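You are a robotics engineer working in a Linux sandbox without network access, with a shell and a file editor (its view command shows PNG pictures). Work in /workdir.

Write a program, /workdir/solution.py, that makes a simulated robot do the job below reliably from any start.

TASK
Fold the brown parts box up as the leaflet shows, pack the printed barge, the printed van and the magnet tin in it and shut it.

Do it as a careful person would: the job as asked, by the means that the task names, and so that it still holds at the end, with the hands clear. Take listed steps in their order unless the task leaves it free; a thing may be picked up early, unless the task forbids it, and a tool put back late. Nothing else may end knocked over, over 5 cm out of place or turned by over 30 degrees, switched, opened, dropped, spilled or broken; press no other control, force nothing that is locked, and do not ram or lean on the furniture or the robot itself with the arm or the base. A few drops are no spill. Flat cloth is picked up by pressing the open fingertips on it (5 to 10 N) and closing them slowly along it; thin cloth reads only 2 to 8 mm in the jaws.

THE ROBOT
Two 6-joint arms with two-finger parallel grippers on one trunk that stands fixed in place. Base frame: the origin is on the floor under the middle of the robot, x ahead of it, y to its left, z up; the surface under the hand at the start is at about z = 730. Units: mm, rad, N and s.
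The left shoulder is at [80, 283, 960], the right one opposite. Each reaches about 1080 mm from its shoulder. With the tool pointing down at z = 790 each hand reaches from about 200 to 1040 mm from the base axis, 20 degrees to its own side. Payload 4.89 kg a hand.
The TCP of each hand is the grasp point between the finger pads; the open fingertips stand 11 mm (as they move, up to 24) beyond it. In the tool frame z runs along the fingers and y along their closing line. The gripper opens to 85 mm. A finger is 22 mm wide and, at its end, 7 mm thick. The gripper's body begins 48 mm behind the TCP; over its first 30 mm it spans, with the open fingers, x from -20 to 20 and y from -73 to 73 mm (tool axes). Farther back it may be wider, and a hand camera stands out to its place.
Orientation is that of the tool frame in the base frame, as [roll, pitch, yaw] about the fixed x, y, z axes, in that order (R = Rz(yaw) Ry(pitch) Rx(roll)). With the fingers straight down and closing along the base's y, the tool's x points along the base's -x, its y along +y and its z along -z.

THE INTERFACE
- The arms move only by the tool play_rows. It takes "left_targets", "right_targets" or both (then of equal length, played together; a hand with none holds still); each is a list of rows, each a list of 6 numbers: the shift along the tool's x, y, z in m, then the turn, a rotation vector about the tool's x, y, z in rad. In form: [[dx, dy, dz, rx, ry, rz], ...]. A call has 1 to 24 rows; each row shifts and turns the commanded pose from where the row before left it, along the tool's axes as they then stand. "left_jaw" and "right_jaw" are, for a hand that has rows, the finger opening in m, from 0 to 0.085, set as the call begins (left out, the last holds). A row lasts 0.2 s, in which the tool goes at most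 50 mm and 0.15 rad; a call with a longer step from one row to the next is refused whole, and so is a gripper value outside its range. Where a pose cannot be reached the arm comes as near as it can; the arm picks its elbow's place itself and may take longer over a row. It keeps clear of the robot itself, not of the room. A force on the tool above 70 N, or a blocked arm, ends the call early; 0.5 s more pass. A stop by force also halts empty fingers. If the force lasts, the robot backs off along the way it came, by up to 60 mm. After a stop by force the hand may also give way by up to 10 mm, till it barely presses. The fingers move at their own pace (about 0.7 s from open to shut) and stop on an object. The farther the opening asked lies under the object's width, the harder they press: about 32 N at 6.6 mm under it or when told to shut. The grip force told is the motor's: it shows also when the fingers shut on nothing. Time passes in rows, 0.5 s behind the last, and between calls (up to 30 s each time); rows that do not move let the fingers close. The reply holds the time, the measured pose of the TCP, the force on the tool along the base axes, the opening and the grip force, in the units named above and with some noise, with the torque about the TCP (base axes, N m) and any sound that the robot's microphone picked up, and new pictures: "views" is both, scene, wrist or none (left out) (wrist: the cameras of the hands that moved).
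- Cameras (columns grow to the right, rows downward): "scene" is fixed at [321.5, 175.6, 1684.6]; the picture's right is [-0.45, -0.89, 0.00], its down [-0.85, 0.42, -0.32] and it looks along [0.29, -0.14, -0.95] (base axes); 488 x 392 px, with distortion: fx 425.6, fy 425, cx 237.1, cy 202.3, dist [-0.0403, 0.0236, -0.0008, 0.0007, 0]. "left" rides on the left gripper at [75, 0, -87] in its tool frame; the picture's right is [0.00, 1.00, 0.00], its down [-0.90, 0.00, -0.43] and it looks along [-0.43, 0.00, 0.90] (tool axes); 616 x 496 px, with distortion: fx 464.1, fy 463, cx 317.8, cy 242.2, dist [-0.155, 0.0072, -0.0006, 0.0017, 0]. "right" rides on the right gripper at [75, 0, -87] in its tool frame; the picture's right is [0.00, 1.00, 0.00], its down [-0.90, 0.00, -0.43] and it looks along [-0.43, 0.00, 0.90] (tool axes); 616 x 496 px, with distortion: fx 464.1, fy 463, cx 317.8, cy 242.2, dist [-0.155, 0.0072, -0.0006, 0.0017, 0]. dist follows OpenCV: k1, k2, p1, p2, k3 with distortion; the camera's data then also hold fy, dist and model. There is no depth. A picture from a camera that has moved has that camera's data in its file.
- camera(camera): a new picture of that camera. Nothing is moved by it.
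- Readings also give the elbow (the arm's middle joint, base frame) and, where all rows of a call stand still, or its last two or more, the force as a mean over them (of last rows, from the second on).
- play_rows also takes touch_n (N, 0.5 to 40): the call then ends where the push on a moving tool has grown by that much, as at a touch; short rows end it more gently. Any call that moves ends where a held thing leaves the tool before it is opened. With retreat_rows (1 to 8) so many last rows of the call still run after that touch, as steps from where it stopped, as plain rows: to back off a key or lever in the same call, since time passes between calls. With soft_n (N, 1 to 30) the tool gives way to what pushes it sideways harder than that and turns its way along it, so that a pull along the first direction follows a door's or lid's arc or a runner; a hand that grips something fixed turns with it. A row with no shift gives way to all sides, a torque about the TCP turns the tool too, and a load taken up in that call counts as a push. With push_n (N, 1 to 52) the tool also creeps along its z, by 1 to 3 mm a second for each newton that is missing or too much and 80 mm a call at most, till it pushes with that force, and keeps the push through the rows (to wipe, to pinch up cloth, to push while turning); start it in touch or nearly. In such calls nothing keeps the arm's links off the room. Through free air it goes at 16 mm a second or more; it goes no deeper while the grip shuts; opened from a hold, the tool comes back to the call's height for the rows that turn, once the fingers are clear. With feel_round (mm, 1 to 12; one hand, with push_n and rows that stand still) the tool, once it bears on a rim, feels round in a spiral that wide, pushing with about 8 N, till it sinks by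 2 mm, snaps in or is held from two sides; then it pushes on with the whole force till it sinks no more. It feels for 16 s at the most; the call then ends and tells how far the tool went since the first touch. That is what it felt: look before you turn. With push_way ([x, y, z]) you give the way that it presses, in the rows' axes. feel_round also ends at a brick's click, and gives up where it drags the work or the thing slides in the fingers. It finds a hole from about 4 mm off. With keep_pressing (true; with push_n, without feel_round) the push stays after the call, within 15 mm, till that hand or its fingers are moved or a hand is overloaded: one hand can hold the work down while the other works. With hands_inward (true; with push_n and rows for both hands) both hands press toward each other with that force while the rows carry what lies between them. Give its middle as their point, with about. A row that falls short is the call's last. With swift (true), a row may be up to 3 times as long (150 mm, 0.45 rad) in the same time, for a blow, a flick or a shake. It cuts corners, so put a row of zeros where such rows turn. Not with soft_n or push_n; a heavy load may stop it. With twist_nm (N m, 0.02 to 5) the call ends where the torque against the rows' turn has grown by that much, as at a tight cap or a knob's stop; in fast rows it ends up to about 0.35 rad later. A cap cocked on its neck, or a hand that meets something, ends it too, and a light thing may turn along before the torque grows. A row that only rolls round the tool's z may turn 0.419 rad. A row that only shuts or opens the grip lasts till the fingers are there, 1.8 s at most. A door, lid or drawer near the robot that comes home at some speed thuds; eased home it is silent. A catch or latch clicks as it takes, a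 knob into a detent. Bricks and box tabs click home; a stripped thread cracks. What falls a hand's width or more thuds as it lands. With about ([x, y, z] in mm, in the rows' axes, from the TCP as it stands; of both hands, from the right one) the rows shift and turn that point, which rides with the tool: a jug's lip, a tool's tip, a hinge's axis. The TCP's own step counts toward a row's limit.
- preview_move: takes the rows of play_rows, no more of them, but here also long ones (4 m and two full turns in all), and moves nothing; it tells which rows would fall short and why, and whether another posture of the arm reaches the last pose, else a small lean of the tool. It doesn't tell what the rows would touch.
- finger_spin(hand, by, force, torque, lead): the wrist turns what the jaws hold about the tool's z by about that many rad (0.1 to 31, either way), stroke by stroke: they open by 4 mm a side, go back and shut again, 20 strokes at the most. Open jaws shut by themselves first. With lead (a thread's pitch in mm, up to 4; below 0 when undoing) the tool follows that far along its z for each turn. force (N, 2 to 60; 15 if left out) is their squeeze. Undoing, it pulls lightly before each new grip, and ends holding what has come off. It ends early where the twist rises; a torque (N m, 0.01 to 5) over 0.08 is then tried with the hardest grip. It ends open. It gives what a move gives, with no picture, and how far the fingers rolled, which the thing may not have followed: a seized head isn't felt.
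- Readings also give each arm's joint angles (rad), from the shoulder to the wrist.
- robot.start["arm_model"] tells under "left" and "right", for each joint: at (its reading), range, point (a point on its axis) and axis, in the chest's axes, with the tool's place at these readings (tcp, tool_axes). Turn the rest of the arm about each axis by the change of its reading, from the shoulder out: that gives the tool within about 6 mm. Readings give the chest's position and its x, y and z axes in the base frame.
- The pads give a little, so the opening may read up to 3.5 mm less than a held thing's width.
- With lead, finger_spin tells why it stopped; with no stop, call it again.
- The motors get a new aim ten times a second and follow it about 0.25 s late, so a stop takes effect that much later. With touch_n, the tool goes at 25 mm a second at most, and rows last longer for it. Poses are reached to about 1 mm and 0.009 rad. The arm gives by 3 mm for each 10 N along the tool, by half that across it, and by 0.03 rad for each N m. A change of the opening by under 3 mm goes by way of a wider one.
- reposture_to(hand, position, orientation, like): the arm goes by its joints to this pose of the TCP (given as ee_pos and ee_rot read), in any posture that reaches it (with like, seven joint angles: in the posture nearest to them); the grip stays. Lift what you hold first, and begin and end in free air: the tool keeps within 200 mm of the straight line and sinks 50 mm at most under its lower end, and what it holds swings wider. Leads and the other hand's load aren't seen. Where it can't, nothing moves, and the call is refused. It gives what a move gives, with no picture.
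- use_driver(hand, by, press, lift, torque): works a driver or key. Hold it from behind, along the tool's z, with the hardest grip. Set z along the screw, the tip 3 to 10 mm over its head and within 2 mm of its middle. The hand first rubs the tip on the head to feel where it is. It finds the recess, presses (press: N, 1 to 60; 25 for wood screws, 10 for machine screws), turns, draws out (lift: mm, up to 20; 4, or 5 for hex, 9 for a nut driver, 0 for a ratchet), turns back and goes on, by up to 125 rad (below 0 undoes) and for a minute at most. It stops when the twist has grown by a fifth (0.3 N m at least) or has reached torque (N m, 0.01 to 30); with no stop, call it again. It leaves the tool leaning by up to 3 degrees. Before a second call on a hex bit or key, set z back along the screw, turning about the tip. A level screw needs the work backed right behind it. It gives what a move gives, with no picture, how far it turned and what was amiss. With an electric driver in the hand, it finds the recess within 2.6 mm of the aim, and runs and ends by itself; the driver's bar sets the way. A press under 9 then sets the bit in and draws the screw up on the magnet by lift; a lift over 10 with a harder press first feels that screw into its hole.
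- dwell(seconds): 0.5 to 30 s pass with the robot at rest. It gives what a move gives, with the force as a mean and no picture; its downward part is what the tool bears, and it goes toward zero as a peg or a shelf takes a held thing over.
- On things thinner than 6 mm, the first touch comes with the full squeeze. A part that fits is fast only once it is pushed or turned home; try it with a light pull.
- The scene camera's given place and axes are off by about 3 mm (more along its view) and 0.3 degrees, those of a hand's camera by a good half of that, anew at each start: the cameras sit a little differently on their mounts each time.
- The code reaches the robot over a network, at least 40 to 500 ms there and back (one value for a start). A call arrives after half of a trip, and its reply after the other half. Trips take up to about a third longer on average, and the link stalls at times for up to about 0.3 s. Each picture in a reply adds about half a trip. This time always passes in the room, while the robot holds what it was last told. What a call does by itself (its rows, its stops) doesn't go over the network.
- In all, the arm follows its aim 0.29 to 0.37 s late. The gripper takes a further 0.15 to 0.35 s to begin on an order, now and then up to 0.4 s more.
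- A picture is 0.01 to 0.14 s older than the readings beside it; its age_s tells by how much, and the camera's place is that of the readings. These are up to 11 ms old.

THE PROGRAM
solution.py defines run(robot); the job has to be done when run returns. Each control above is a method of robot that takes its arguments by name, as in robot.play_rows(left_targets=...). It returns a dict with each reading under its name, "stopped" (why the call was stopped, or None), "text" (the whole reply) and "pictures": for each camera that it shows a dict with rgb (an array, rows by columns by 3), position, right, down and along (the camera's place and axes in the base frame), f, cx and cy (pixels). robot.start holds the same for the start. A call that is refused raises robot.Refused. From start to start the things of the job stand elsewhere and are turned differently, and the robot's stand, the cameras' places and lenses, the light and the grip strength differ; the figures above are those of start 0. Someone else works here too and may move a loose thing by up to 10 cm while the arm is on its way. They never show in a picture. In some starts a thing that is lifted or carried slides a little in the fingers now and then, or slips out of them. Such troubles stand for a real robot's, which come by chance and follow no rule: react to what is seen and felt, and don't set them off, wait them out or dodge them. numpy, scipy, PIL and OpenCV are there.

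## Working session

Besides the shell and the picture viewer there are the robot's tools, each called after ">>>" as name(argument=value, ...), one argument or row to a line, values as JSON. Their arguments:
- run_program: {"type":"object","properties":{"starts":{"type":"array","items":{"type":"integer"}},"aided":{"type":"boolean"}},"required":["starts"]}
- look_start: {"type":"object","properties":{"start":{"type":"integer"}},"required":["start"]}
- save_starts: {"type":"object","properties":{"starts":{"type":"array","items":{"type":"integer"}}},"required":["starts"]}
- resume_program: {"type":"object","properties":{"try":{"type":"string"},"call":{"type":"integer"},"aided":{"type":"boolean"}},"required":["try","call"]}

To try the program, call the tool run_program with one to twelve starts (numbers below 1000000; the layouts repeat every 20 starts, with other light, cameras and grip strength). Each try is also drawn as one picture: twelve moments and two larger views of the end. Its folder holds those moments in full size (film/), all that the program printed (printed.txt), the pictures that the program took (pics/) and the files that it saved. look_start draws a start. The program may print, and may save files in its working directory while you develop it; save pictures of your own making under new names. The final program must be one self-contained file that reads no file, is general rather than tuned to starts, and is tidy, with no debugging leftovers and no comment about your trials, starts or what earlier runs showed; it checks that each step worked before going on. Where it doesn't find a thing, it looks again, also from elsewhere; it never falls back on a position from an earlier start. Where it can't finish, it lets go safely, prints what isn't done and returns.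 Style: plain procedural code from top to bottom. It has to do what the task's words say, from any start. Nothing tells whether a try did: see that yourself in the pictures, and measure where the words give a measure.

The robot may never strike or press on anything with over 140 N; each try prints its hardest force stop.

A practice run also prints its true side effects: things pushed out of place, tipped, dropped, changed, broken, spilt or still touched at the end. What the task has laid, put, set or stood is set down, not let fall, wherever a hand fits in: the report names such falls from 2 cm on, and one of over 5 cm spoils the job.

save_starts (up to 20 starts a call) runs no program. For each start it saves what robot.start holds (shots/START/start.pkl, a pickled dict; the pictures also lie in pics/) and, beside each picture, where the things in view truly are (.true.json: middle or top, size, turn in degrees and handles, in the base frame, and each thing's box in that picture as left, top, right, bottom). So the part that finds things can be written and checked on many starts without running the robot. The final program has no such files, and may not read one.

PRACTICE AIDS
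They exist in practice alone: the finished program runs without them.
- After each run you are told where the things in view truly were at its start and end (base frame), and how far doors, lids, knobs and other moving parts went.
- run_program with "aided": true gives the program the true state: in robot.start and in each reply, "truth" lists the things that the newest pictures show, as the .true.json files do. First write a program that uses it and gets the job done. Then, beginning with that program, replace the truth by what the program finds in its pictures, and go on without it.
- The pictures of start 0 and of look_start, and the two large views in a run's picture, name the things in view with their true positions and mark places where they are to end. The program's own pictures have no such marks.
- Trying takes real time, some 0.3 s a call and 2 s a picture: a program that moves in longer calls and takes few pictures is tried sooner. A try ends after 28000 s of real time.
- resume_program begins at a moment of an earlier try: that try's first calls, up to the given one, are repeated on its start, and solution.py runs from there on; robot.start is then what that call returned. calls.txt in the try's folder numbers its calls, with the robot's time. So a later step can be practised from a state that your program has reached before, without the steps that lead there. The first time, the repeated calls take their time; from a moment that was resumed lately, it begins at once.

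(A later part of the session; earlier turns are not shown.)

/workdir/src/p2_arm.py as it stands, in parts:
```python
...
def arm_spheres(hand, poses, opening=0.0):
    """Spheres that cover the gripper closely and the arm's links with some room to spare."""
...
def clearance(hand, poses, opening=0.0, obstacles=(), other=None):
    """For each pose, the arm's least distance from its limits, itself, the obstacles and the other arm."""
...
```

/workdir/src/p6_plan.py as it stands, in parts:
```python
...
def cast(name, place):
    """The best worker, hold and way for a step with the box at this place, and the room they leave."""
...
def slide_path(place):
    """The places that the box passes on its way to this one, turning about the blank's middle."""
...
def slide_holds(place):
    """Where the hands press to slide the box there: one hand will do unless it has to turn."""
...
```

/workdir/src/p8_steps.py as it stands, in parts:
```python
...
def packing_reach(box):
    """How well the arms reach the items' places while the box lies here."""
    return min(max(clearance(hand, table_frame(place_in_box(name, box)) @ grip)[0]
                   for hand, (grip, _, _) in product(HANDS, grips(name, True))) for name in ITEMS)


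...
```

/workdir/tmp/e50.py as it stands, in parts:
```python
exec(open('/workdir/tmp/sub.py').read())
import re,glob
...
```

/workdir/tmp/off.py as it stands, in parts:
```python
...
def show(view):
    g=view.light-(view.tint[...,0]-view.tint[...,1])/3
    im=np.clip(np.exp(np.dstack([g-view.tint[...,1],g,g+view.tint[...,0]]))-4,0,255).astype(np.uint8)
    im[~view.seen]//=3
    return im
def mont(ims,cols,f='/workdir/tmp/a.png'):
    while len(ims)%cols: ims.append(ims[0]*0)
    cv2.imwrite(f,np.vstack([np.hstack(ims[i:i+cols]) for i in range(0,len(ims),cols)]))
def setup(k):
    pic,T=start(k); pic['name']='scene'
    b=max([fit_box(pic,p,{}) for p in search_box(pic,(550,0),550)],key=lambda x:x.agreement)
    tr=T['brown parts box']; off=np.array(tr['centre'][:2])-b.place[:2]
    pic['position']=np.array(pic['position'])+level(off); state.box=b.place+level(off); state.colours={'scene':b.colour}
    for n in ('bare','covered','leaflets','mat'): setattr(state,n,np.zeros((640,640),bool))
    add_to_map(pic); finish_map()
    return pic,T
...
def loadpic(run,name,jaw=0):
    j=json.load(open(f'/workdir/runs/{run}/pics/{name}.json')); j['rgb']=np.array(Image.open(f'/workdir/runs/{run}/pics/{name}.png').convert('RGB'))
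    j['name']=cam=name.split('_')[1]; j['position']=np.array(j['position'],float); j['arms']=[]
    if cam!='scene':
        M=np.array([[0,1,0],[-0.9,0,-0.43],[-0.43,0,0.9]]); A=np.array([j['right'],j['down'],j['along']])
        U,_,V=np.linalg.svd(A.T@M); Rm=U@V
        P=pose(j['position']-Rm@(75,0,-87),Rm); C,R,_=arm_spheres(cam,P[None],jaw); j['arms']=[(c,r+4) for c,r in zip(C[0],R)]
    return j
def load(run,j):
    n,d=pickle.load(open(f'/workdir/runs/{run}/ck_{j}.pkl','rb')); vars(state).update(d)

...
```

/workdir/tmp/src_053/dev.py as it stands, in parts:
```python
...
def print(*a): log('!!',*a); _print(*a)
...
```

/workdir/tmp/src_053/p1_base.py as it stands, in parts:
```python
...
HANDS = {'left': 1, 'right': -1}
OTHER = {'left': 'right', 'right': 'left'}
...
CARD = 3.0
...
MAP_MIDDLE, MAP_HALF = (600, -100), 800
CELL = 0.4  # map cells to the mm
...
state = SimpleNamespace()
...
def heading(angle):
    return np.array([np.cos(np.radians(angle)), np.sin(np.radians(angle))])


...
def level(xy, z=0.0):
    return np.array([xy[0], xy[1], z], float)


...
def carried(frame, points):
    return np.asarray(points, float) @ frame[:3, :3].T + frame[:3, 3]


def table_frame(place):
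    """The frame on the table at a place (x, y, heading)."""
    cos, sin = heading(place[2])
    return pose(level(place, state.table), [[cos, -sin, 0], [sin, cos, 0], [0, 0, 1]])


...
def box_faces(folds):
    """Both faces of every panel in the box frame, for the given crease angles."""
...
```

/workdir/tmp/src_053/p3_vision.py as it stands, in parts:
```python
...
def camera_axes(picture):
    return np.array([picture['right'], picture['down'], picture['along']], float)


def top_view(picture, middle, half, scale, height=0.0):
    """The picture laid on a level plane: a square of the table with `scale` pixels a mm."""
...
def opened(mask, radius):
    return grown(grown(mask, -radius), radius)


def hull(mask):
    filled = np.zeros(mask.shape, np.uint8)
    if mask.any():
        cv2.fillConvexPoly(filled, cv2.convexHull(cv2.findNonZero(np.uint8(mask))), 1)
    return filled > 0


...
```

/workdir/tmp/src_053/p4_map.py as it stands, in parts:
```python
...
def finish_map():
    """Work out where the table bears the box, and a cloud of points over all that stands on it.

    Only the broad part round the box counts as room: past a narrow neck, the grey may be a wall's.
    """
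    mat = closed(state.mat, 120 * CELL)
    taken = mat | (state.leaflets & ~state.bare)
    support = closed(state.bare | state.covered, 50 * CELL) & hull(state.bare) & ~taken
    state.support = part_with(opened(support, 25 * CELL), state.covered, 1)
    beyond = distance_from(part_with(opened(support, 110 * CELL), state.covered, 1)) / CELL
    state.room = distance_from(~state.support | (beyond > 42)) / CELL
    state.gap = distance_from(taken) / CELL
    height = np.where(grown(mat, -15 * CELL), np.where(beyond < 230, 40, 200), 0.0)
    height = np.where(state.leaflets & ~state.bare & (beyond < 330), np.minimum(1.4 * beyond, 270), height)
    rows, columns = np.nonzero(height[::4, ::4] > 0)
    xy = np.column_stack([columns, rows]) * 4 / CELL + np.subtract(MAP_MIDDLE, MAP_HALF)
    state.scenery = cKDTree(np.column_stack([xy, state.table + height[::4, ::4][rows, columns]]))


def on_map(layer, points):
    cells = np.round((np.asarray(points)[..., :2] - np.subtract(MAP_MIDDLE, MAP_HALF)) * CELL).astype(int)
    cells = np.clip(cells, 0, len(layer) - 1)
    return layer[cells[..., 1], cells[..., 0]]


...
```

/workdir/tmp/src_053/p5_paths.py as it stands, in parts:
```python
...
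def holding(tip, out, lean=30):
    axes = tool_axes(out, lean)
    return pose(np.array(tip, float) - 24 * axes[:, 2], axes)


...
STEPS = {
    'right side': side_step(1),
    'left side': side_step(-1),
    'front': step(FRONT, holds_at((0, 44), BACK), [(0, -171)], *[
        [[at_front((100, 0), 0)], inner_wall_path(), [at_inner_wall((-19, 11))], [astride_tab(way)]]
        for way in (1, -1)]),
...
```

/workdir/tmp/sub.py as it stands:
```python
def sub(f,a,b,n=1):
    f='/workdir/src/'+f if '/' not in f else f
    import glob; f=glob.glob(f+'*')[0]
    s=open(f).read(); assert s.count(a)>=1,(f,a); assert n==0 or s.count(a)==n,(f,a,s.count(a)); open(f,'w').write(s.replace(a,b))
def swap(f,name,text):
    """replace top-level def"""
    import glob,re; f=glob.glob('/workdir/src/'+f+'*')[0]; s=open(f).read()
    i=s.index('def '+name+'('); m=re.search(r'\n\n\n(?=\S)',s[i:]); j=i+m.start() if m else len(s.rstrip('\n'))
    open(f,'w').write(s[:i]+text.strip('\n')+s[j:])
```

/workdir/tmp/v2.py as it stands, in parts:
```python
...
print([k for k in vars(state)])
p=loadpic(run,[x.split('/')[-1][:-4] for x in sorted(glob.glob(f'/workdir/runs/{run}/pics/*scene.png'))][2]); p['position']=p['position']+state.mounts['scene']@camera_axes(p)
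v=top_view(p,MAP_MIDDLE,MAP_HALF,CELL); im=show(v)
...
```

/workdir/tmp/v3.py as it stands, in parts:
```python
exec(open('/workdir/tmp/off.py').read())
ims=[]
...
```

```bash
cd /workdir && cat > tmp/v4.py <<'E'
exec(open('/workdir/tmp/off.py').read())
ims=[]
for run in sys.argv[1:]:
    load(run,'j0')
    p=loadpic(run,[x.split('/')[-1][:-4] for x in sorted(glob.glob(f'/workdir/runs/{run}/pics/*scene.png'))][2]); p['position']=p['position']+state.mounts['scene']@camera_axes(p)
    v=top_view(p,MAP_MIDDLE,MAP_HALF,CELL); im=show(v)
    old=state.room.copy(); finish_map()
    im[state.bare]=im[state.bare]//2+(0,60,0)
    for room,c in ((old,(0,0,255)),(state.room,(0,255,255))):
        cs,_=cv2.findContours(np.uint8(room>0),cv2.RETR_LIST,cv2.CHAIN_APPROX_NONE); cv2.drawContours(im,cs,-1,c,1)
    c=np.int32((state.box[:2]-MAP_MIDDLE+MAP_HALF)*CELL); im=np.pad(im,((220,220),(220,220),(0,0)))[c[1]:c[1]+440,c[0]:c[0]+440].copy()
    cv2.putText(im,run,(5,15),0,0.5,(0,0,255),1); ims.append(im)
mont(ims,3)
E
python3 - <<'E'
exec(open('/workdir/tmp/sub.py').read())
sub('p4',"& hull(state.bare) & ~taken","& hull(opened(state.bare, 20 * CELL)) & ~taken")
E
python3 tmp/v4.py 056_start78 056_start73 056_start115 044_start39 044_start22 056_start93; grep -h "touch_table<lift_edge" runs/0{44,56}_start*/log.txt | grep " 27.3\]" | cut -c1-100;  grep -l "touch_table<lift_edge.* 27.3\]" runs/0{44,56}_start*/log.txt
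```

```text
233 819s touch_table<lift_edge<roll_front r [   0.6 -171.5   27.3] F[ 0.1 -0.1  0. ] op0.4 stopped i
runs/056_start115/log.txtTraceback (most recent call last):
  File "/workdir/tmp/v4.py", line 5, in <module>
    p=loadpic(run,[x.split('/')[-1][:-4] for x in sorted(glob.glob(f'/workdir/runs/{run}/pics/*scene.png'))][2]); p['position']=p['position']+state.mounts['scene']@camera_axes(p)
                                                                                                                                              ~~~~~~~~~~~~~~~~~~~~~^~~~~~~~~~~~~~~
ValueError: matmul: Input operand 1 has a mismatch in its core dimension 0, with gufunc signature (n?,k),(k,m?)->(n?,m?) (size 3 is different from 2)
```

View /workdir/tmp/a.png

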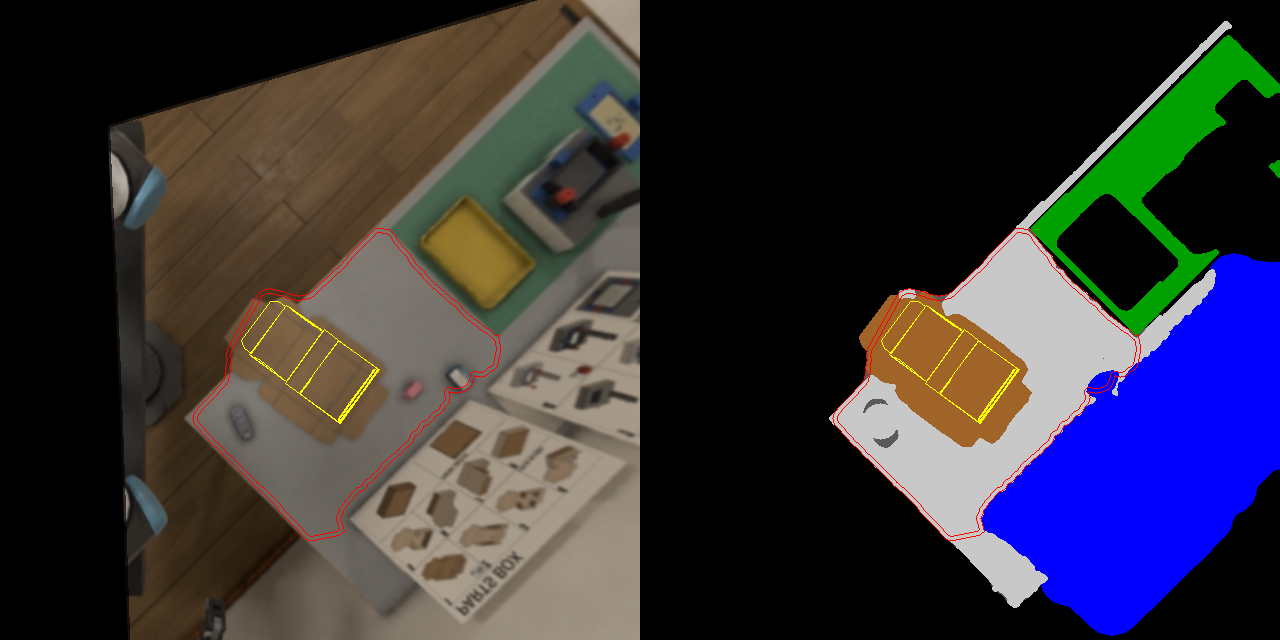

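```bash
cd /workdir && sed -i "s/; p\['position'\]=p\['position'\]+state.mounts\['scene'\]@camera_axes(p)/; p['position']=p['position']+state.mounts['scene'][:2]@camera_axes(p)[:2]/" tmp/v4.py && python3 tmp/v4.py 056_start78 056_start73 056_start115 044_start39 044_start22 056_start93 && echo drawn; sed -n '/^213 /,/CHECKPOINT j6/p' runs/056_start115/log.txt | grep -v "retreat<glide<travel" | cut -c1-170 | head -120
```

```text
drawn
213 747s retreat<let_go l [ -0.3 100.8 119.3] F[-0.9 -0.2  0.6] op0.2 
218 CAM scene look_again 
   fit 0.52 [ 468.3 -143.6  323.5] {'fw': 0, 'wt': 0, 'iw': 0} 1.1s
   fit 0.48 [ 468.8 -143.2  323.8] {'fw': 0, 'wt': 0, 'iw': 0} 0.9s
   SEE scene True  err [2.3 3.4] 0.5
221 CAM right look_from<look_down<inspect lbe=86 lfe=87 ls=92 rbe=86 rfe=88 rs=92
   fit 0.91 [ 468.  -144.8  323. ] {'fw': 2, 'wt': 0, 'iw': 0} 1.6s
   SEE right True  err [2.  2.2] 0.0
   ITEMS ['van', 'barge', 'tin']
   ITEMS ['van', 'barge', 'tin']
   ITEMS ['van', 'barge', 'tin'] van (array([-0. ,  2.2]), -4) barge (array([-0. , -0.8]), 0) tin (array([2. , 4.2]), -3)
   PLACE [ 468.  -144.8  323. ] [0. 0. 0.] 0s
226 800s pin<begin<fold_front l [-1.9 56.7 35.1] F[-0.2  0.4  0.2] op0.2 
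227 802s pin<begin<fold_front l [-2.3 56.4 28.2] F[-6.6 -1.4 28.6] op0.2 
230 CAM right look_from<begin<fold_front lbe=86 lfe=87 ls=92 rbe=86 rfe=88 rs=92
   fit 0.64 [ 472.9 -140.3  323. ] {'fw': 2, 'wt': 0, 'iw': 0} 1.3s
   fit 0.63 [ 472.8 -142.6  321.3] {'fw': 1, 'wt': 0, 'iw': 0} 1.3s
   SEE right True  err [5.9 7.7] 0.0
232 817s retreat<glide<lift_edge r [   0.5 -171.1   32.1] F[-0.2 -0.3 -0.6] op0.4 
233 819s touch_table<lift_edge<roll_front r [   0.6 -171.5   27.3] F[ 0.1 -0.1  0. ] op0.4 stopped in row 9 (right hand): the force on the tool changed by as much as was 
234 820s lift_edge<roll_front<fold_front r [   1.2 -171.2   26.7] F[ 1.2 -0.9  4.3] op0.4 
235 822s push_and_lift<lift_edge<roll_front r [   0.7 -163.9   26.7] F[0.4 0.2 1.4] op0.4 
236 824s push_and_lift<lift_edge<roll_front r [   0.4 -160.9   26.8] F[ 0.9 -0.8  2. ] op0.4 
237 826s push_and_lift<lift_edge<roll_front r [   0.1 -158.1   26.8] F[-0.6 -0.4  3.1] op0.4 
238 828s push_and_lift<lift_edge<roll_front r [   0.4 -154.7   26.9] F[-1.6 -0.7  1.8] op0.4 
239 830s lift_edge<roll_front<fold_front r [  -0.4 -160.5   31.5] F[-0.7 -0.1  0.8] op0.4 
240 831s lift_edge<roll_front<fold_front r [   0.2 -191.2   31.6] F[ 0.3 -0.3  0. ] op0.4 
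242 839s roll_front<fold_front r [ -0.9 -79.5  96.3] F[-0.7  0.1 -0.4] op0.4 
243 843s roll_front<fold_front r [ -0.9 -38.1  78.6] F[-0.7  0.7  0.8] op0.4 
244 847s roll_front<fold_front r [ -0.4 -26.4  34.8] F[-0.1  0.1  0.4] op0.4 
245 849s roll_front<fold_front r [ -1.2 -30.   34. ] F[-0.7 -0.3 -0.4] op0.4 
246 851s roll_front<fold_front r [ -0.5 -35.8  33.6] F[-0.2 -0.1 -0.8] op0.4 
247 853s roll_front<fold_front r [ -0.7 -41.5  33.6] F[-1.1  0.6 -0.8] op0.4 
248 854s roll_front<fold_front r [ -1.1 -48.2  32.5] F[ 0.1  1.  -0.3] op0.4 
!! fold_front: the inner wall does not bear on the fingers
249 858s retreat<let_go r [ -0.7 -37.9 122.5] F[-0.4  0.1  0.2] op0.4 
250 859s retreat<unpin<let_go l [-3.8 49.4 43.9] F[0.3 0.2 0. ] op0.2 
251 863s retreat<let_go l [ -3.1  94.8 122.6] F[ 0.3  0.5 -0.3] op0.2 
256 CAM scene look_again 
   fit 0.47 [ 471.3 -145.1  324.1] {'fw': -1, 'wt': 0, 'iw': 0} 1.1s
   fit 0.25 [ 448.2 -176.5  326.2] {'fw': 0, 'wt': 45, 'iw': 36} 1.1s
   SEE scene True  err [2.3 2.9] 1.1
259 CAM right look_from<look_down<inspect lbe=86 lfe=87 ls=91 rbe=86 rfe=88 rs=92
   fit 0.86 [ 470.6 -146.5  323.1] {'fw': 0, 'wt': -1, 'iw': 55} 1.7s
   SEE right True  err [1.6 1.5] 0.1
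   ITEMS ['van', 'barge', 'tin']
   ITEMS ['van', 'barge', 'tin']
   ITEMS ['van', 'barge', 'tin'] van (array([0.6, 2.5]), -4) barge (array([ 0.6, -0.5]), 0) tin (array([2.6, 2.5]), -3)
264 916s pin<begin<fold_front l [ 0.8 56.5 35.5] F[0.2 0.1 0.3] op0.2 
265 918s pin<begin<fold_front l [ 0.8 56.1 28.3] F[-6.4 -1.2 25.7] op0.2 
268 CAM right look_from<begin<fold_front lbe=86 lfe=87 ls=91 rbe=86 rfe=88 rs=92
   fit 0.93 [ 472.6 -146.1  322.8] {'fw': 0, 'wt': -1, 'iw': 0} 1.5s
   SEE right True  err [2.6 2.9] -0.2
270 931s retreat<glide<lift_edge r [   0.5 -173.4   31.3] F[ 0.4 -0.2 -0.7] op0.0 
271 934s touch_table<lift_edge<roll_front r [   0.2 -173.8   24.2] F[ 1.2 -0.1  0.5] op0.0 stopped in row 11 (right hand): the force on the tool changed by as much as was
272 935s lift_edge<roll_front<fold_front r [   0.7 -173.6   23.9] F[ 0.1 -0.9  1.3] op0.0 
273 938s push_and_lift<lift_edge<roll_front r [   1.1 -169.2   23.9] F[  1.1 -20.1   5.8] op0.0 
274 942s push_and_lift<lift_edge<roll_front r [   0.8 -141.4   63.3] F[-1.2 -9.5 12.7] op0.0 
275 944s lift_edge<roll_front<fold_front r [   0.6 -146.6   64.9] F[ 1.  -0.7 -0.8] op0.0 
276 945s lift_edge<roll_front<fold_front r [  -0.  -176.6   65.5] F[ 0.1 -0.5  1. ] op0.0 
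278 953s roll_front<fold_front r [  0.4 -79.2  98.4] F[ 1.9 -1.7  1.8] op0.0 
279 956s roll_front<fold_front r [  0.7 -36.   80.3] F[1.  0.  3.4] op0.0 
280 959s roll_front<fold_front r [  0.4 -26.   37. ] F[0.3 2.6 1.7] op0.0 
281 961s roll_front<fold_front r [  0.9 -26.7  34.4] F[-0.1  8.9 -0.3] op0.0 
282 963s roll_front<fold_front r [  0.8 -31.6  33.8] F[ 2.4 12.9  0.3] op0.0 
283 964s roll_front<fold_front r [  0.9 -37.5  33.8] F[ 0.9 13.1  0.2] op0.0 
284 966s roll_front<fold_front r [  1.3 -42.7  34.3] F[-0.4 18.  -0.7] op0.0 
285 968s roll_front<fold_front r [  1.6 -45.2  34. ] F[-0.1 26.8 -0.4] op0.0 
286 970s roll_front<fold_front r [  1.6 -47.6  33.5] F[ 0.4 30.5 -3.9] op0.0 
287 974s roll_front<fold_front r [  1.5 -49.8  27. ] F[-0.  -0.3 26. ] op0.0 
288 976s retreat<unpin<fold_front l [-1.3 53.7 41.4] F[ 0.4 -0.6  0.2] op0.2 
289 978s retreat<withdraw<fold_front l [-0.7 54.3 92.2] F[-0.7 -0.5  0.2] op0.2 
292 990s pin<press_wall_top<fold_front l [-75.4 -56.   87. ] F[-0.5 -0.9  0.2] op0.2 
293 992s pin<press_wall_top<fold_front l [-76.  -56.3  75.7] F[-2.   0.6 13.1] op0.2 
294 994s wait<press_wall_top<fold_front l [-76.4 -56.1  74.1] F[-5.4  2.3 41.4] op0.2 r [  1.7 -40.7  27. ] F[-0.9  0.3 26.7] op0.0 
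295 999s leave_inner_wall<fold_front r [  2.1 -36.6  29.5] F[ 0.5  0.9 -0.1] op0.0  heard: click, click
296 1001s leave_inner_wall<fold_front r [  2.7 -26.9  34.1] F[0.3 0.3 0.7] op0.0 
297 1003s retreat<withdraw<leave_inner_wall r [  2.6 -27.7 103.4] F[ 0.4 -0.5  0.2] op0.0 
298 1006s retreat<withdraw<end r [  3.8 -26.  172.8] F[1.2 0.3 0.3] op0.0 
299 1007s retreat<unpin<end l [-74.5 -56.7  84. ] F[-0.4 -0.3 -0.2] op0.2 
300 1010s retreat<end<fold_front l [-120.6  -56.3  137.7] F[0.4 0.2 0.2] op0.2 
303 CAM right look_from<look_down<inspect fw=89 iw=90 lbe=86 lfe=90 ls=91 rbe=86 rfe=90 rs=92 wt=89
   fit 0.92 [ 472.4 -150.8  322. ] {'fw': 85} 0.8s
   SEE right True  err [3.4 4.2] 0.0
   ITEMS ['van', 'barge', 'tin']
== CHECKPOINT j5 call 303
!! fold_wing: there is no room on the table to go on
305 CAM scene look_again 
   fit 0.39 [ 471.2 -151.7  323.6] {'rw': 1} 0.3s
   fit 0.43 [ 471.5 -152.8  323.8] {'rw': 0} 0.2s
   SEE scene False  err [3.4 4.2] 0.0
308 CAM right look_from<look_down<inspect fw=89 iw=90 lbe=86 lfe=90 ls=91 rbe=86 rfe=90 rs=92 wt=89
   fit 0.88 [ 470.7 -153.6  322.9] {'rw': 1} 0.4s
   SEE right True  err [1.7 1.4] 0.9
   ITEMS ['van', 'barge', 'tin']
   ITEMS ['van', 'barge', 'tin']
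   ITEMS ['van', 'barge', 'tin'] van (array([0.7, 1.4]), -4) barge (array([ 0.7, -1.6]), 0) tin (array([2.7, 3.4]), 0)
   PLACE [ 350.7 -453.6  322.9] [-120. -300.    0.] 2s
313 1095s slide_box<make_room r [  3.9 -18.3  28.5] F[0.2 0.2 2.3] op0.1 stopped in row 20 (right hand): the force on the tool changed by as much as was asked; the comman
314 1101s slide_box<make_room r [  47.  -178.1   28.5] F[-2.1  4.3 10.5] op0.1 
315 1106s slide_box<make_room r [  92.7 -344.3   28.5] F[-2.   1.7 12.7] op0.1 
316 1107s slide_box<make_room r [  93.7 -350.8   28.6] F[-1.8  5.5 12.5] op0.1 
317 1109s slide_box<make_room r [  8.8 -40.   93.9] F[-0.3  0.7  0. ] op0.1 
320 CAM right look_from<look_down<inspect fw=89 iw=93 lbe=86 lfe=90 ls=91 rbe=85 rfe=90 rs=92 wt=86
   fit 0.94 [ 314.6 -454.7  355.3] {'rw': 1} 0.5s
   SEE right True  err [1.6 1.3] 0.3
   ITEMS ['van', 'barge', 'tin'] barge (array([0.3, 0.7]), 0)
   PLACE [ 374.6 -394.7  355.3] [60. 60.  0.] 1s
324 1140s slide_box<make_room r [  4.4 -14.9  28.7] F[ 0.1 -0.5  0.9] op0.2 stopped in row 21 (right hand): the force on the tool changed by as much as was asked; the com
325 1145s slide_box<make_room r [72.5 65.3 28.5] F[-0.7 -1.3  3.4] op0.2 
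326 1147s slide_box<make_room r [17.9  0.  97.4] F[-0.1  0.6  0.2] op0.2 
329 CAM right look_from<look_down<inspect fw=89 iw=93 lbe=86 ls=91 rbe=85 rfe=90 rs=92 wt=86
   fit 0.94 [ 344.5 -427.   357.3] {'rw': 1} 0.4s
   SEE right True  err [0.5 1. ] 0.3
   ITEMS ['van', 'barge', 'tin'] barge (array([0.2, 0. ]), 0) tin (array([-1.2, 12.7]), 81)
   PLACE [ 359.5 -382.   357.3] [15. 45.  0.] 1s
333 1180s slide_box<make_room r [  0.7 -21.1  28.6] F[-0.2 -0.2  0.8] op0.2 stopped in row 20 (right hand): the force on the tool changed by as much as was asked; the com
334 1184s slide_box<make_room r [17.7 43.1 28.2] F[-0.7 -2.5  7.9] op0.2 
335 1186s slide_box<make_room r [ 5.1 -0.5 97.4] F[0.4 0.6 0.1] op0.2 
338 CAM right look_from<look_down<inspect fw=89 iw=93 lbe=86 lfe=90 ls=91 rbe=85 rfe=90 rs=92 wt=86
```

View /workdir/tmp/a.png

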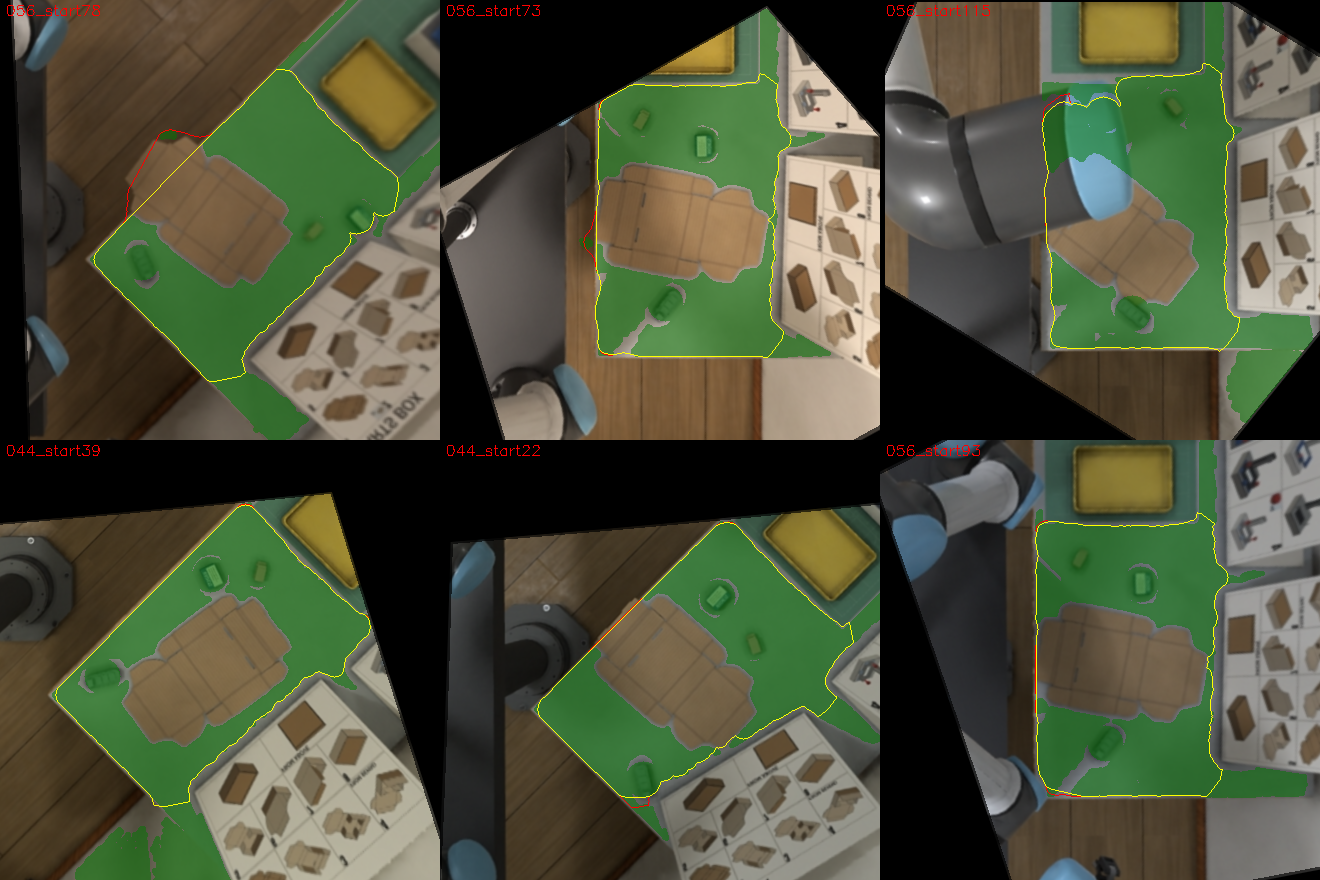

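```bash
cd /workdir && for f in runs/0{43,44,56}_start*/log.txt; do grep -B1 -A0 "retreat<unpin<fold_front" $f | grep -v "^--" | head -2 | cut -c1-150 | awk -v f=$(basename $(dirname $f)) 'NR==1{a=$0} NR==2{print f, a, ($0~/limit/?"STOP":"")}'; done | sed 's/ [0-9]* [0-9]*s / /' | cut -c1-120
cat > tmp/v5.py <<'E'
exec(open('/workdir/tmp/off.py').read())
from collections import Counter
load('056_start115','j5'); finish_map()
print(state.box,state.items)
names=['right wing', 'left wing', 'flap', 'lid']
outline = np.concatenate([faces[0] for faces in box_faces(state.folds).values()])
footing = np.array([level(point) for name in names for point in STEPS[name].footing]+ [(x, y, 0) for x in (-75, 75) for y in (-55, 55)])
shifts = np.mgrid[-300:301:30, -300:301:30].reshape(2, -1).T
C=Counter(); t=time.time()
for turn in (0, 20, -20, 40, -40, 60, -60, 80, -80):
    frame = table_frame(state.box + (0, 0, turn))
    room = on_map(state.room, shifts[:, None] + carried(frame, footing)[:, :2]).min(1)
    gap = on_map(state.gap, shifts[:, None] + carried(frame, outline)[:, :2]).min(1)
    for i in np.flatnonzero((room>0)&(gap>0)):
        place=state.box+(*shifts[i],turn)
        gaps = [on_map(state.gap, carried(table_frame(between), outline)).min() for between in slide_path(place)]
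        why='gap' if min(gaps)<min(gaps[0],5) else 'pack' if packing_reach(place)<10 else next((n for n in names[::-1] if cast(n,place).room<0),None) or ('ok' if slide_holds(place) else 'slide')
        C[turn,why]+=1
        if why in('ok','slide'): print(why,place,end='; ')
print(); print(sorted(C.items()),time.time()-t)
E
python3 tmp/v5.py | cut -c1-3000
```

```text
044_start21 gather_front<fold_front r [ 36.1 -57.3  33.2] F[0.6 2.9 1.1] op9.1  
044_start22 gather_front<fold_front r [-36.6 -58.1  32.6] F[-1.1  0.1  0.5] op9.1  
044_start26 roll_front<fold_front r [ -0.1 -47.8  27.1] F[-4.6  2.7 24.3] op0.1  
044_start27 roll_front<fold_front r [  0.8 -46.   27.2] F[ 5.2 -2.9 24. ] op0.0  
044_start28 roll_front<fold_front r [ -0.6 -46.7  27.3] F[-4.6  1.2 23. ] op0.2  
044_start29 roll_front<fold_front l [ -1.8 -48.3  27.2] F[ 2.7 22.2 25.3] op0.1  heard: click, click 
044_start30 roll_front<fold_front r [ -1.5 -52.7  27.3] F[-11.   10.9  24.9] op0.1  
044_start33 gather_front<fold_front r [ 36.3 -57.4  31.7] F[ 0.2  3.2 -0.3] op8.9  
044_start34 roll_front<fold_front r [  1.3 -46.1  27.2] F[ 2.4 -2.2 19.7] op0.2  
044_start38 gather_front<fold_front l [ 34.9 -55.6  39.8] F[ 1.1 16.  23.8] op18.4  
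044_start39 roll_front<fold_front r [  1.8 -45.8  27.2] F[-5.3 16.2 24.2] op0.0  
056_start115 roll_front<fold_front r [  1.5 -49.8  27. ] F[-0.  -0.3 26. ] op0.0  
056_start63 roll_front<fold_front l [ -0.9 -48.9  27.1] F[ 4.8 18.4 28.1] op0.1  heard: click, click 
056_start72 roll_front<fold_front r [  1.2 -46.7  27.1] F[ 1.4  4.3 21. ] op0.0  
056_start73 roll_front<fold_front r [  1.6 -44.   27. ] F[ 4.7 -1.8 26. ] op0.0  
056_start75 roll_front<fold_front r [  1.4 -47.1  27. ] F[-0.5  6.2 26.5] op0.0  
056_start77 roll_front<fold_front r [  1.1 -44.4  27. ] F[-2.7 -0.6 26.5] op0.0  
056_start78 roll_front<fold_front l [ -2.  -50.   27.2] F[ 4.6 20.6 28.2] op0.2  STOP
056_start79 roll_front<fold_front r [  1.8 -49.5  27.3] F[-1.2 16.4 20.6] op0.0  heard: click, click 
056_start93 roll_front<fold_front r [ -0.1 -44.3  26.9] F[ 3.9  8.3 21.9] op0.3  
056_start95 roll_front<fold_front r [  0.3 -48.2  27.1] F[-1.5  1.1 29.3] op0.0  
[ 472.4 -150.8  322. ] {'van': array([ 516.6, -634.5,   48. ]), 'barge': array([ 566.6, -452.5,   33. ]), 'tin': array([ 346.6, -620.5,   99. ])}
slide [ 292.4 -390.8  342. ]; slide [ 322.4 -390.8  342. ]; slide [ 322.4 -360.8  342. ]; slide [ 352.4 -450.8  342. ]; slide [ 352.4 -420.8  342. ]; slide [ 352.4 -390.8  342. ]; slide [ 352.4 -360.8  342. ]; slide [ 352.4 -330.8  342. ]; slide [ 382.4 -420.8  342. ]; slide [ 382.4 -390.8  342. ]; slide [ 382.4 -360.8  342. ]; slide [ 382.4 -330.8  342. ]; slide [ 382.4 -300.8  342. ]; slide [ 412.4 -450.8  342. ]; slide [ 412.4 -420.8  342. ]; slide [ 412.4 -390.8  342. ]; slide [ 412.4 -360.8  342. ]; slide [ 412.4 -330.8  342. ]; slide [ 412.4 -300.8  342. ]; slide [ 352.4 -330.8  362. ]; slide [ 382.4 -390.8  362. ]; slide [ 382.4 -360.8  362. ]; slide [ 382.4 -330.8  362. ]; slide [ 412.4 -450.8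  362. ]; slide [ 412.4 -420.8  362. ]; slide [ 412.4 -390.8  362. ]; slide [ 412.4 -360.8  362. ]; slide [ 412.4 -330.8  362. ]; slide [ 442.4 -450.8  362. ]; slide [ 442.4 -420.8  362. ]; slide [ 442.4 -390.8  362. ]; slide [ 442.4 -360.8  362. ]; slide [ 442.4 -330.8  362. ]; slide [ 442.4 -300.8  382. ]; slide [ 472.4 -390.8  382. ]; slide [ 472.4 -360.8  382. ]; slide [ 472.4 -330.8  382. ]; slide [ 472.4 -300.8  382. ]; slide [ 502.4 -420.8  382. ]; slide [ 502.4 -390.8  382. ]; slide [ 502.4 -360.8  382. ]; slide [ 502.4 -330.8  382. ]; slide [ 502.4 -300.8  382. ]; slide [ 532.4 -450.8  382. ]; slide [ 532.4 -420.8  382. ]; slide [ 532.4 -390.8  382. ]; slide [ 532.4 -360.8  382. ]; slide [ 532.4 -330.8  382. ]; slide [ 532.4 -300.8  382. ]; slide [ 472.4 -270.8  402. ]; slide [ 502.4 -300.8  402. ]; slide [ 502.4 -270.8  402. ]; slide [ 532.4 -360.8  402. ]; slide [ 532.4 -330.8  402. ]; slide [ 532.4 -300.8  402. ]; slide [ 532.4 -270.8  402. ]; 
[((-80, 'gap'), 40), ((-60, 'gap'), 27), ((-60, 'lid'), 7), ((-40, 'gap'), 22), ((-40, 'lid'), 9), ((-20, 'gap'), 16), ((-20, 'lid'), 10), ((-20, 'pack'), 2), ((0, 'gap'), 11), ((0, 'lid'), 17), ((0, 'pack'), 4), ((20, 'gap'), 4), ((20, 'lid'), 5), ((20, 'pack'), 4), ((20, 'right wing'), 3), ((20, 'slide'), 19), ((40, 'gap'), 2), ((40, 'left wing'), 1), ((40, 'pack'), 2), ((40, 'right wing'), 8), ((40, 'slide'), 14), ((60, 'gap'), 1), ((60, 'left wing'), 14), ((60, 'slide'), 16), ((80, 'left wing'), 20), ((80, 'lid'), 1), ((80, 'slide'), 7)] 5.582424879074097
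```

```bash
cd /workdir && cat > tmp/v6.py <<'E'
exec(open('/workdir/tmp/off.py').read())
load('056_start115','j5'); finish_map()
for place in ([412.4,-330.8,342],[412.4,-300.8,342],[442.4,-330.8,362],[472.4,-300.8,382]):
    place=np.array(place); print(place)
    frames = np.array([table_frame(between) for between in slide_path(place)])
    near_holds = [holding((0, -15, CARD + 2), heading(angle), 12) for angle in (-90, -45, -135, 0, 180)]
    far_holds = [holding((0, y, CARD + 2), heading(angle), 12) for y in (190, 135) for angle in (90, 45, 135, 0, 180)]
    for hand in HANDS:
        print(' ',hand,'near',[int(clearance(hand, frames @ hold, 0, [state.scenery]).min()) for hold in near_holds],
          'borne',[int(on_map(state.room, (frames @ s)[:, :3, 3]).min()) for s in far_holds[::5]],
          'far',[int(clearance(OTHER[hand], frames @ s, 0, [state.scenery]).min()) for s in far_holds])
        print('     both',[[int(min(clearance(OTHER[hand], frame @ second, 0, [state.scenery],arm_spheres(hand, (frame @ hold)[None]))[0] for frame in frames[::2])) for second in far_holds] for hold in near_holds[:3]])
E
python3 tmp/v6.py; grep "PLACE\|!!" runs/056_start{115,75,95}/log.txt | cut -c1-120; cat src/p2_arm.py
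```

```text
[ 412.4 -330.8  342. ]
  left near [25, -7, 65, -8, 80] borne [0, 5] far [59, -26, 80, 35, 80, 66, -25, 80, 39, 80]
     both [[-97, -93, -89, -93, -85, -95, -88, -95, -91, -94], [-90, -97, -86, -92, -85, -93, -92, -88, -94, -80], [-85, -77, -95, -79, -90, -84, -77, -89, -80, -94]]
  right near [47, 80, 15, -5, 23] borne [0, 5] far [80, 75, 80, -24, 80, 80, 62, 80, -25, 80]
     both [[80, 75, 80, -24, 80, 78, 62, 80, -22, 63], [80, 75, 80, -24, 80, 80, 62, 80, -22, 63], [80, 75, 80, -24, 80, 80, 62, 70, -22, 49]]
[ 412.4 -300.8  342. ]
  left near [53, -3, 80, -8, 80] borne [0, 5] far [59, -29, 80, 37, 80, 66, -31, 80, 39, 80]
     both [[-93, -89, -89, -95, -86, -91, -89, -95, -95, -94], [-95, -95, -86, -90, -86, -93, -96, -88, -97, -80], [-80, -76, -91, -78, -91, -86, -74, -91, -78, -92]]
  right near [50, 80, 22, 12, 34] borne [0, 5] far [80, 80, 80, -25, 80, 80, 67, 80, -24, 80]
     both [[80, 80, 80, -22, 80, 78, 67, 80, -24, 63], [80, 80, 80, -22, 80, 80, 67, 80, -24, 63], [80, 80, 80, -22, 80, 80, 67, 70, -24, 49]]
[ 442.4 -330.8  362. ]
  left near [0, -29, 32, -8, 75] borne [0, 5] far [59, -23, 80, 30, 80, 66, -30, 80, 5, 80]
     both [[-99, -84, -84, -93, -83, -89, -88, -95, -91, -94], [-86, -89, -88, -92, -91, -93, -98, -88, -93, -77], [-85, -89, -85, -96, -83, -86, -83, -92, -92, -95]]
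  right near [80, 80, 61, -22, 52] borne [0, 5] far [80, 80, 80, -21, 80, 80, 70, 80, -29, 80]
     both [[80, 80, 80, -21, 80, 78, 70, 80, -9, 63], [80, 80, 80, -21, 80, 80, 70, 80, -9, 56], [80, 80, 80, -21, 80, 80, 70, 70, -9, 49]]
[ 472.4 -300.8  382. ]
  left near [5, -17, 28, -8, 70] borne [0, 5] far [59, -24, 80, -26, 80, 66, -25, 80, -19, 80]
     both [[-91, -96, -90, -94, -86, -96, -89, -95, -86, -94], [-92, -97, -86, -83, -79, -93, -92, -88, -95, -80], [-89, -89, -93, -86, -92, -86, -97, -85, -87, -91]]
  right near [80, 33, 80, -20, 80] borne [0, 5] far [80, 80, 80, -24, 80, 80, 70, 80, -21, 80]
     both [[80, 80, 80, -5, 80, 78, 70, 80, -9, 46], [80, 80, 80, -5, 80, 80, 70, 76, -9, 34], [80, 80, 80, -5, 80, 80, 70, 70, -9, 44]]
runs/056_start115/log.txt:   PLACE [ 457.8 -172.8  328.2] [120. 180.  20.] 136s
runs/056_start115/log.txt:   PLACE [ 439.2 -219.8  336.7] [15. 15. 20.] 13s
runs/056_start115/log.txt:   PLACE [ 459.5 -146.6  324.3] [30. 75.  0.] 5s
runs/056_start115/log.txt:   PLACE [ 461.3 -139.5  323.7] [15. 45.  0.] 4s
runs/056_start115/log.txt:   PLACE [ 459.4 -140.9  323. ] [ 0. 15.  0.] 3s
runs/056_start115/log.txt:!! fold_front: stopped in row 5 (right hand): the force on the tool passed its limit at 70 N (
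runs/056_start115/log.txt:   PLACE [ 468.  -144.8  323. ] [0. 0. 0.] 0s
runs/056_start115/log.txt:!! fold_front: the inner wall does not bear on the fingers
runs/056_start115/log.txt:!! fold_wing: there is no room on the table to go on
runs/056_start115/log.txt:   PLACE [ 350.7 -453.6  322.9] [-120. -300.    0.] 2s
runs/056_start115/log.txt:   PLACE [ 374.6 -394.7  355.3] [60. 60.  0.] 1s
runs/056_start115/log.txt:   PLACE [ 359.5 -382.   357.3] [15. 45.  0.] 1s
runs/056_start115/log.txt:   PLACE [ 369.8 -387.3  357.5] [15. 15.  0.] 0s
runs/056_start115/log.txt:!! pack: the tin slipped out of the fingers
runs/056_start75/log.txt:   PLACE [ 457.7 -174.5  328. ] [120. 180.  20.] 138s
runs/056_start75/log.txt:   PLACE [ 440.9 -189.4  336.2] [15. 45. 20.] 17s
runs/056_start75/log.txt:   PLACE [ 453.3 -137.3  326.8] [15. 60.  0.] 3s
runs/056_start75/log.txt:   PLACE [ 452.8 -143.2  326. ] [ 0. 15.  0.] 3s
runs/056_start75/log.txt:   PLACE [ 386.1 -417.2  325.4] [ -75. -270.    0.] 1s
runs/056_start75/log.txt:   PLACE [ 383.6 -421.5  325.1] [ 15. -15.   0.] 0s
runs/056_start75/log.txt:!! pack: the tin slipped out of the fingers
runs/056_start75/log.txt:!! pack: the fingers landed on something beside the tin
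runs/056_start95/log.txt:   PLACE [ 458.4 -173.1  328.1] [120. 180.  20.] 148s
runs/056_start95/log.txt:!! fold_side: stopped in row 6 (right hand): the force on the tool passed its limit at 70 N (th
runs/056_start95/log.txt:   PLACE [ 465.  -207.6  328.8] [120. 135.  20.] 45s
runs/056_start95/log.txt:   PLACE [ 449.4 -215.9  337.2] [15. 30. 20.] 8s
runs/056_start95/log.txt:   PLACE [ 463.3 -220.1  328.5] [15.  0.  0.] 1s
runs/056_start95/log.txt:   PLACE [ 391.3 -380.7  329.7] [ -75. -150.    0.] 1s
runs/056_start95/log.txt:   PLACE [ 381.  -388.5  335.4] [0. 0. 0.] 0s
# ----------------------------------------------------------------------------------- arm model

FINGER_SPHERES, HAND_SPHERES, UPPER_ARM_SPHERES = slice(5, 13), slice(0, 18), slice(-6, None)


def arm_joints(hand, poses):
    """The arm's joint points for each tool pose, and how many mm it is from the end of its reach."""
    side = HANDS[hand]
    base = np.array([60.0, 420.0 * side, 960.0])
    along = poses[:, :3, 2]
    wrist = poses[:, :3, 3] - 242 * along
    offset = wrist - base
    radius = np.hypot(offset[:, 0], offset[:, 1])
    pan = np.arctan2(offset[:, 1], offset[:, 0]) + side * np.arcsin(np.minimum(134 / radius, 1))
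    ahead = np.column_stack([np.cos(pan), np.sin(pan), 0 * pan])
    inward = side * np.cross(ahead, UP)
    link = side * unit(np.cross(inward, along))
    bend = wrist - 100 * link
    forward, upward = ((bend - base) * ahead).sum(1), bend[:, 2] - base[2]
    span = np.hypot(forward, upward)
    rise = np.arctan2(upward, forward) + np.arccos(
        np.clip((425 ** 2 + span ** 2 - 392 ** 2) / (850 * span), -1, 1))
    elbow = base + 425 * (ahead * np.cos(rise)[:, None] + UP * np.sin(rise)[:, None])
    spin = np.degrees(np.arctan2((link * poses[:, :3, 1]).sum(1), -(link * poses[:, :3, 0]).sum(1)))
    spare = np.min([800 - span, span - 158, radius - 190, 4 * (172 - abs(spin))], axis=0)
    return SimpleNamespace(base=base, inward=inward, elbow=elbow, bend=bend, wrist=wrist, link=link,
                           spin=spin, spare=spare)


def arm_spheres(hand, poses, opening=0.0):
    """Spheres that cover the gripper closely and the arm's links with some room to spare."""
    finger = opening / 2
    gripper = [(0, 0, -60, 34), (0, 0, -100, 40), (0, 0, -140, 42), (78, 0, -94, 28), (-38, 0, -99, 24)]
    for side in (1, -1):
        gripper += [(0, side * (finger + 3), tip_depth(opening) - 11, 12), (0, side * (finger + 5), -8, 14),
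                    (0, side * (14 + 0.9 * finger), -28, 19), (0, side * (42 + finger / 5), -58, 22)]
    gripper = np.array(gripper, float)
    centres = [np.einsum('nij,kj->nki', poses[:, :3, :3], gripper[:, :3]) + poses[:, None, :3, 3]]
    radii = [gripper[:, 3]]
    arm = arm_joints(hand, poses)
    along, inward = poses[:, :3, 2], arm.inward
    for start, end, count, radius in (
        (arm.wrist + 55 * along, arm.wrist - 20 * along, 3, 52),
        (arm.wrist - 50 * arm.link, arm.bend - 10 * arm.link, 2, 52),
        (arm.bend - 45 * inward, arm.bend - 145 * inward, 3, 52),
        (arm.bend - 127 * inward, arm.elbow + 7 * inward, 8, 52),
        (arm.elbow + 20 * inward, arm.elbow + 150 * inward, 3, 70),
        (arm.elbow + 138 * inward, arm.base + 138 * inward, 6, 80),
    ):
        centres.append(np.linspace(start, end, count, axis=1))
        radii.append(np.full(count, radius))
    return np.concatenate(centres, 1), np.concatenate(radii), arm.spare


def least_gap(centres, radii, other_centres, other_radii):
    """For each pose, the least distance between two sets of spheres."""
    distances = np.linalg.norm(centres[:, :, None] - other_centres[:, None], axis=-1)
    return (distances - radii[:, None] - other_radii).min((1, 2))


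def clearance(hand, poses, opening=0.0, obstacles=(), other=None):
    """For each pose, the arm's least distance from its limits, itself, the obstacles and the other arm."""
    centres, radii, least = arm_spheres(hand, np.reshape(poses, (-1, 4, 4)), opening)
    beyond_bar = np.maximum(centres[..., [0, 2]] - [160, 800], 0)
    least = np.minimum(least, (np.linalg.norm(beyond_bar, axis=-1) - radii).min(1))
    least = np.minimum(least, least_gap(centres[:, HAND_SPHERES], radii[HAND_SPHERES],
                                        centres[:, UPPER_ARM_SPHERES], radii[UPPER_ARM_SPHERES]))
    for tree in obstacles:
        least = np.minimum(least, (tree.query(centres, distance_upper_bound=130)[0] - radii).min(1) - 4)
    if other is not None:
        least = np.minimum(least, least_gap(centres, radii, *other[:2]))
    return least


def measured(hand):
    turn = Rotation.from_euler('xyz', state.reading[hand + '_ee_rot'])
    return pose(state.reading[hand + '_ee_pos'], turn.as_matrix())


def spheres_now(hand):
    return arm_spheres(hand, measured(hand)[None], np.clip(state.reading[hand + '_opening'], 0, 85))
```

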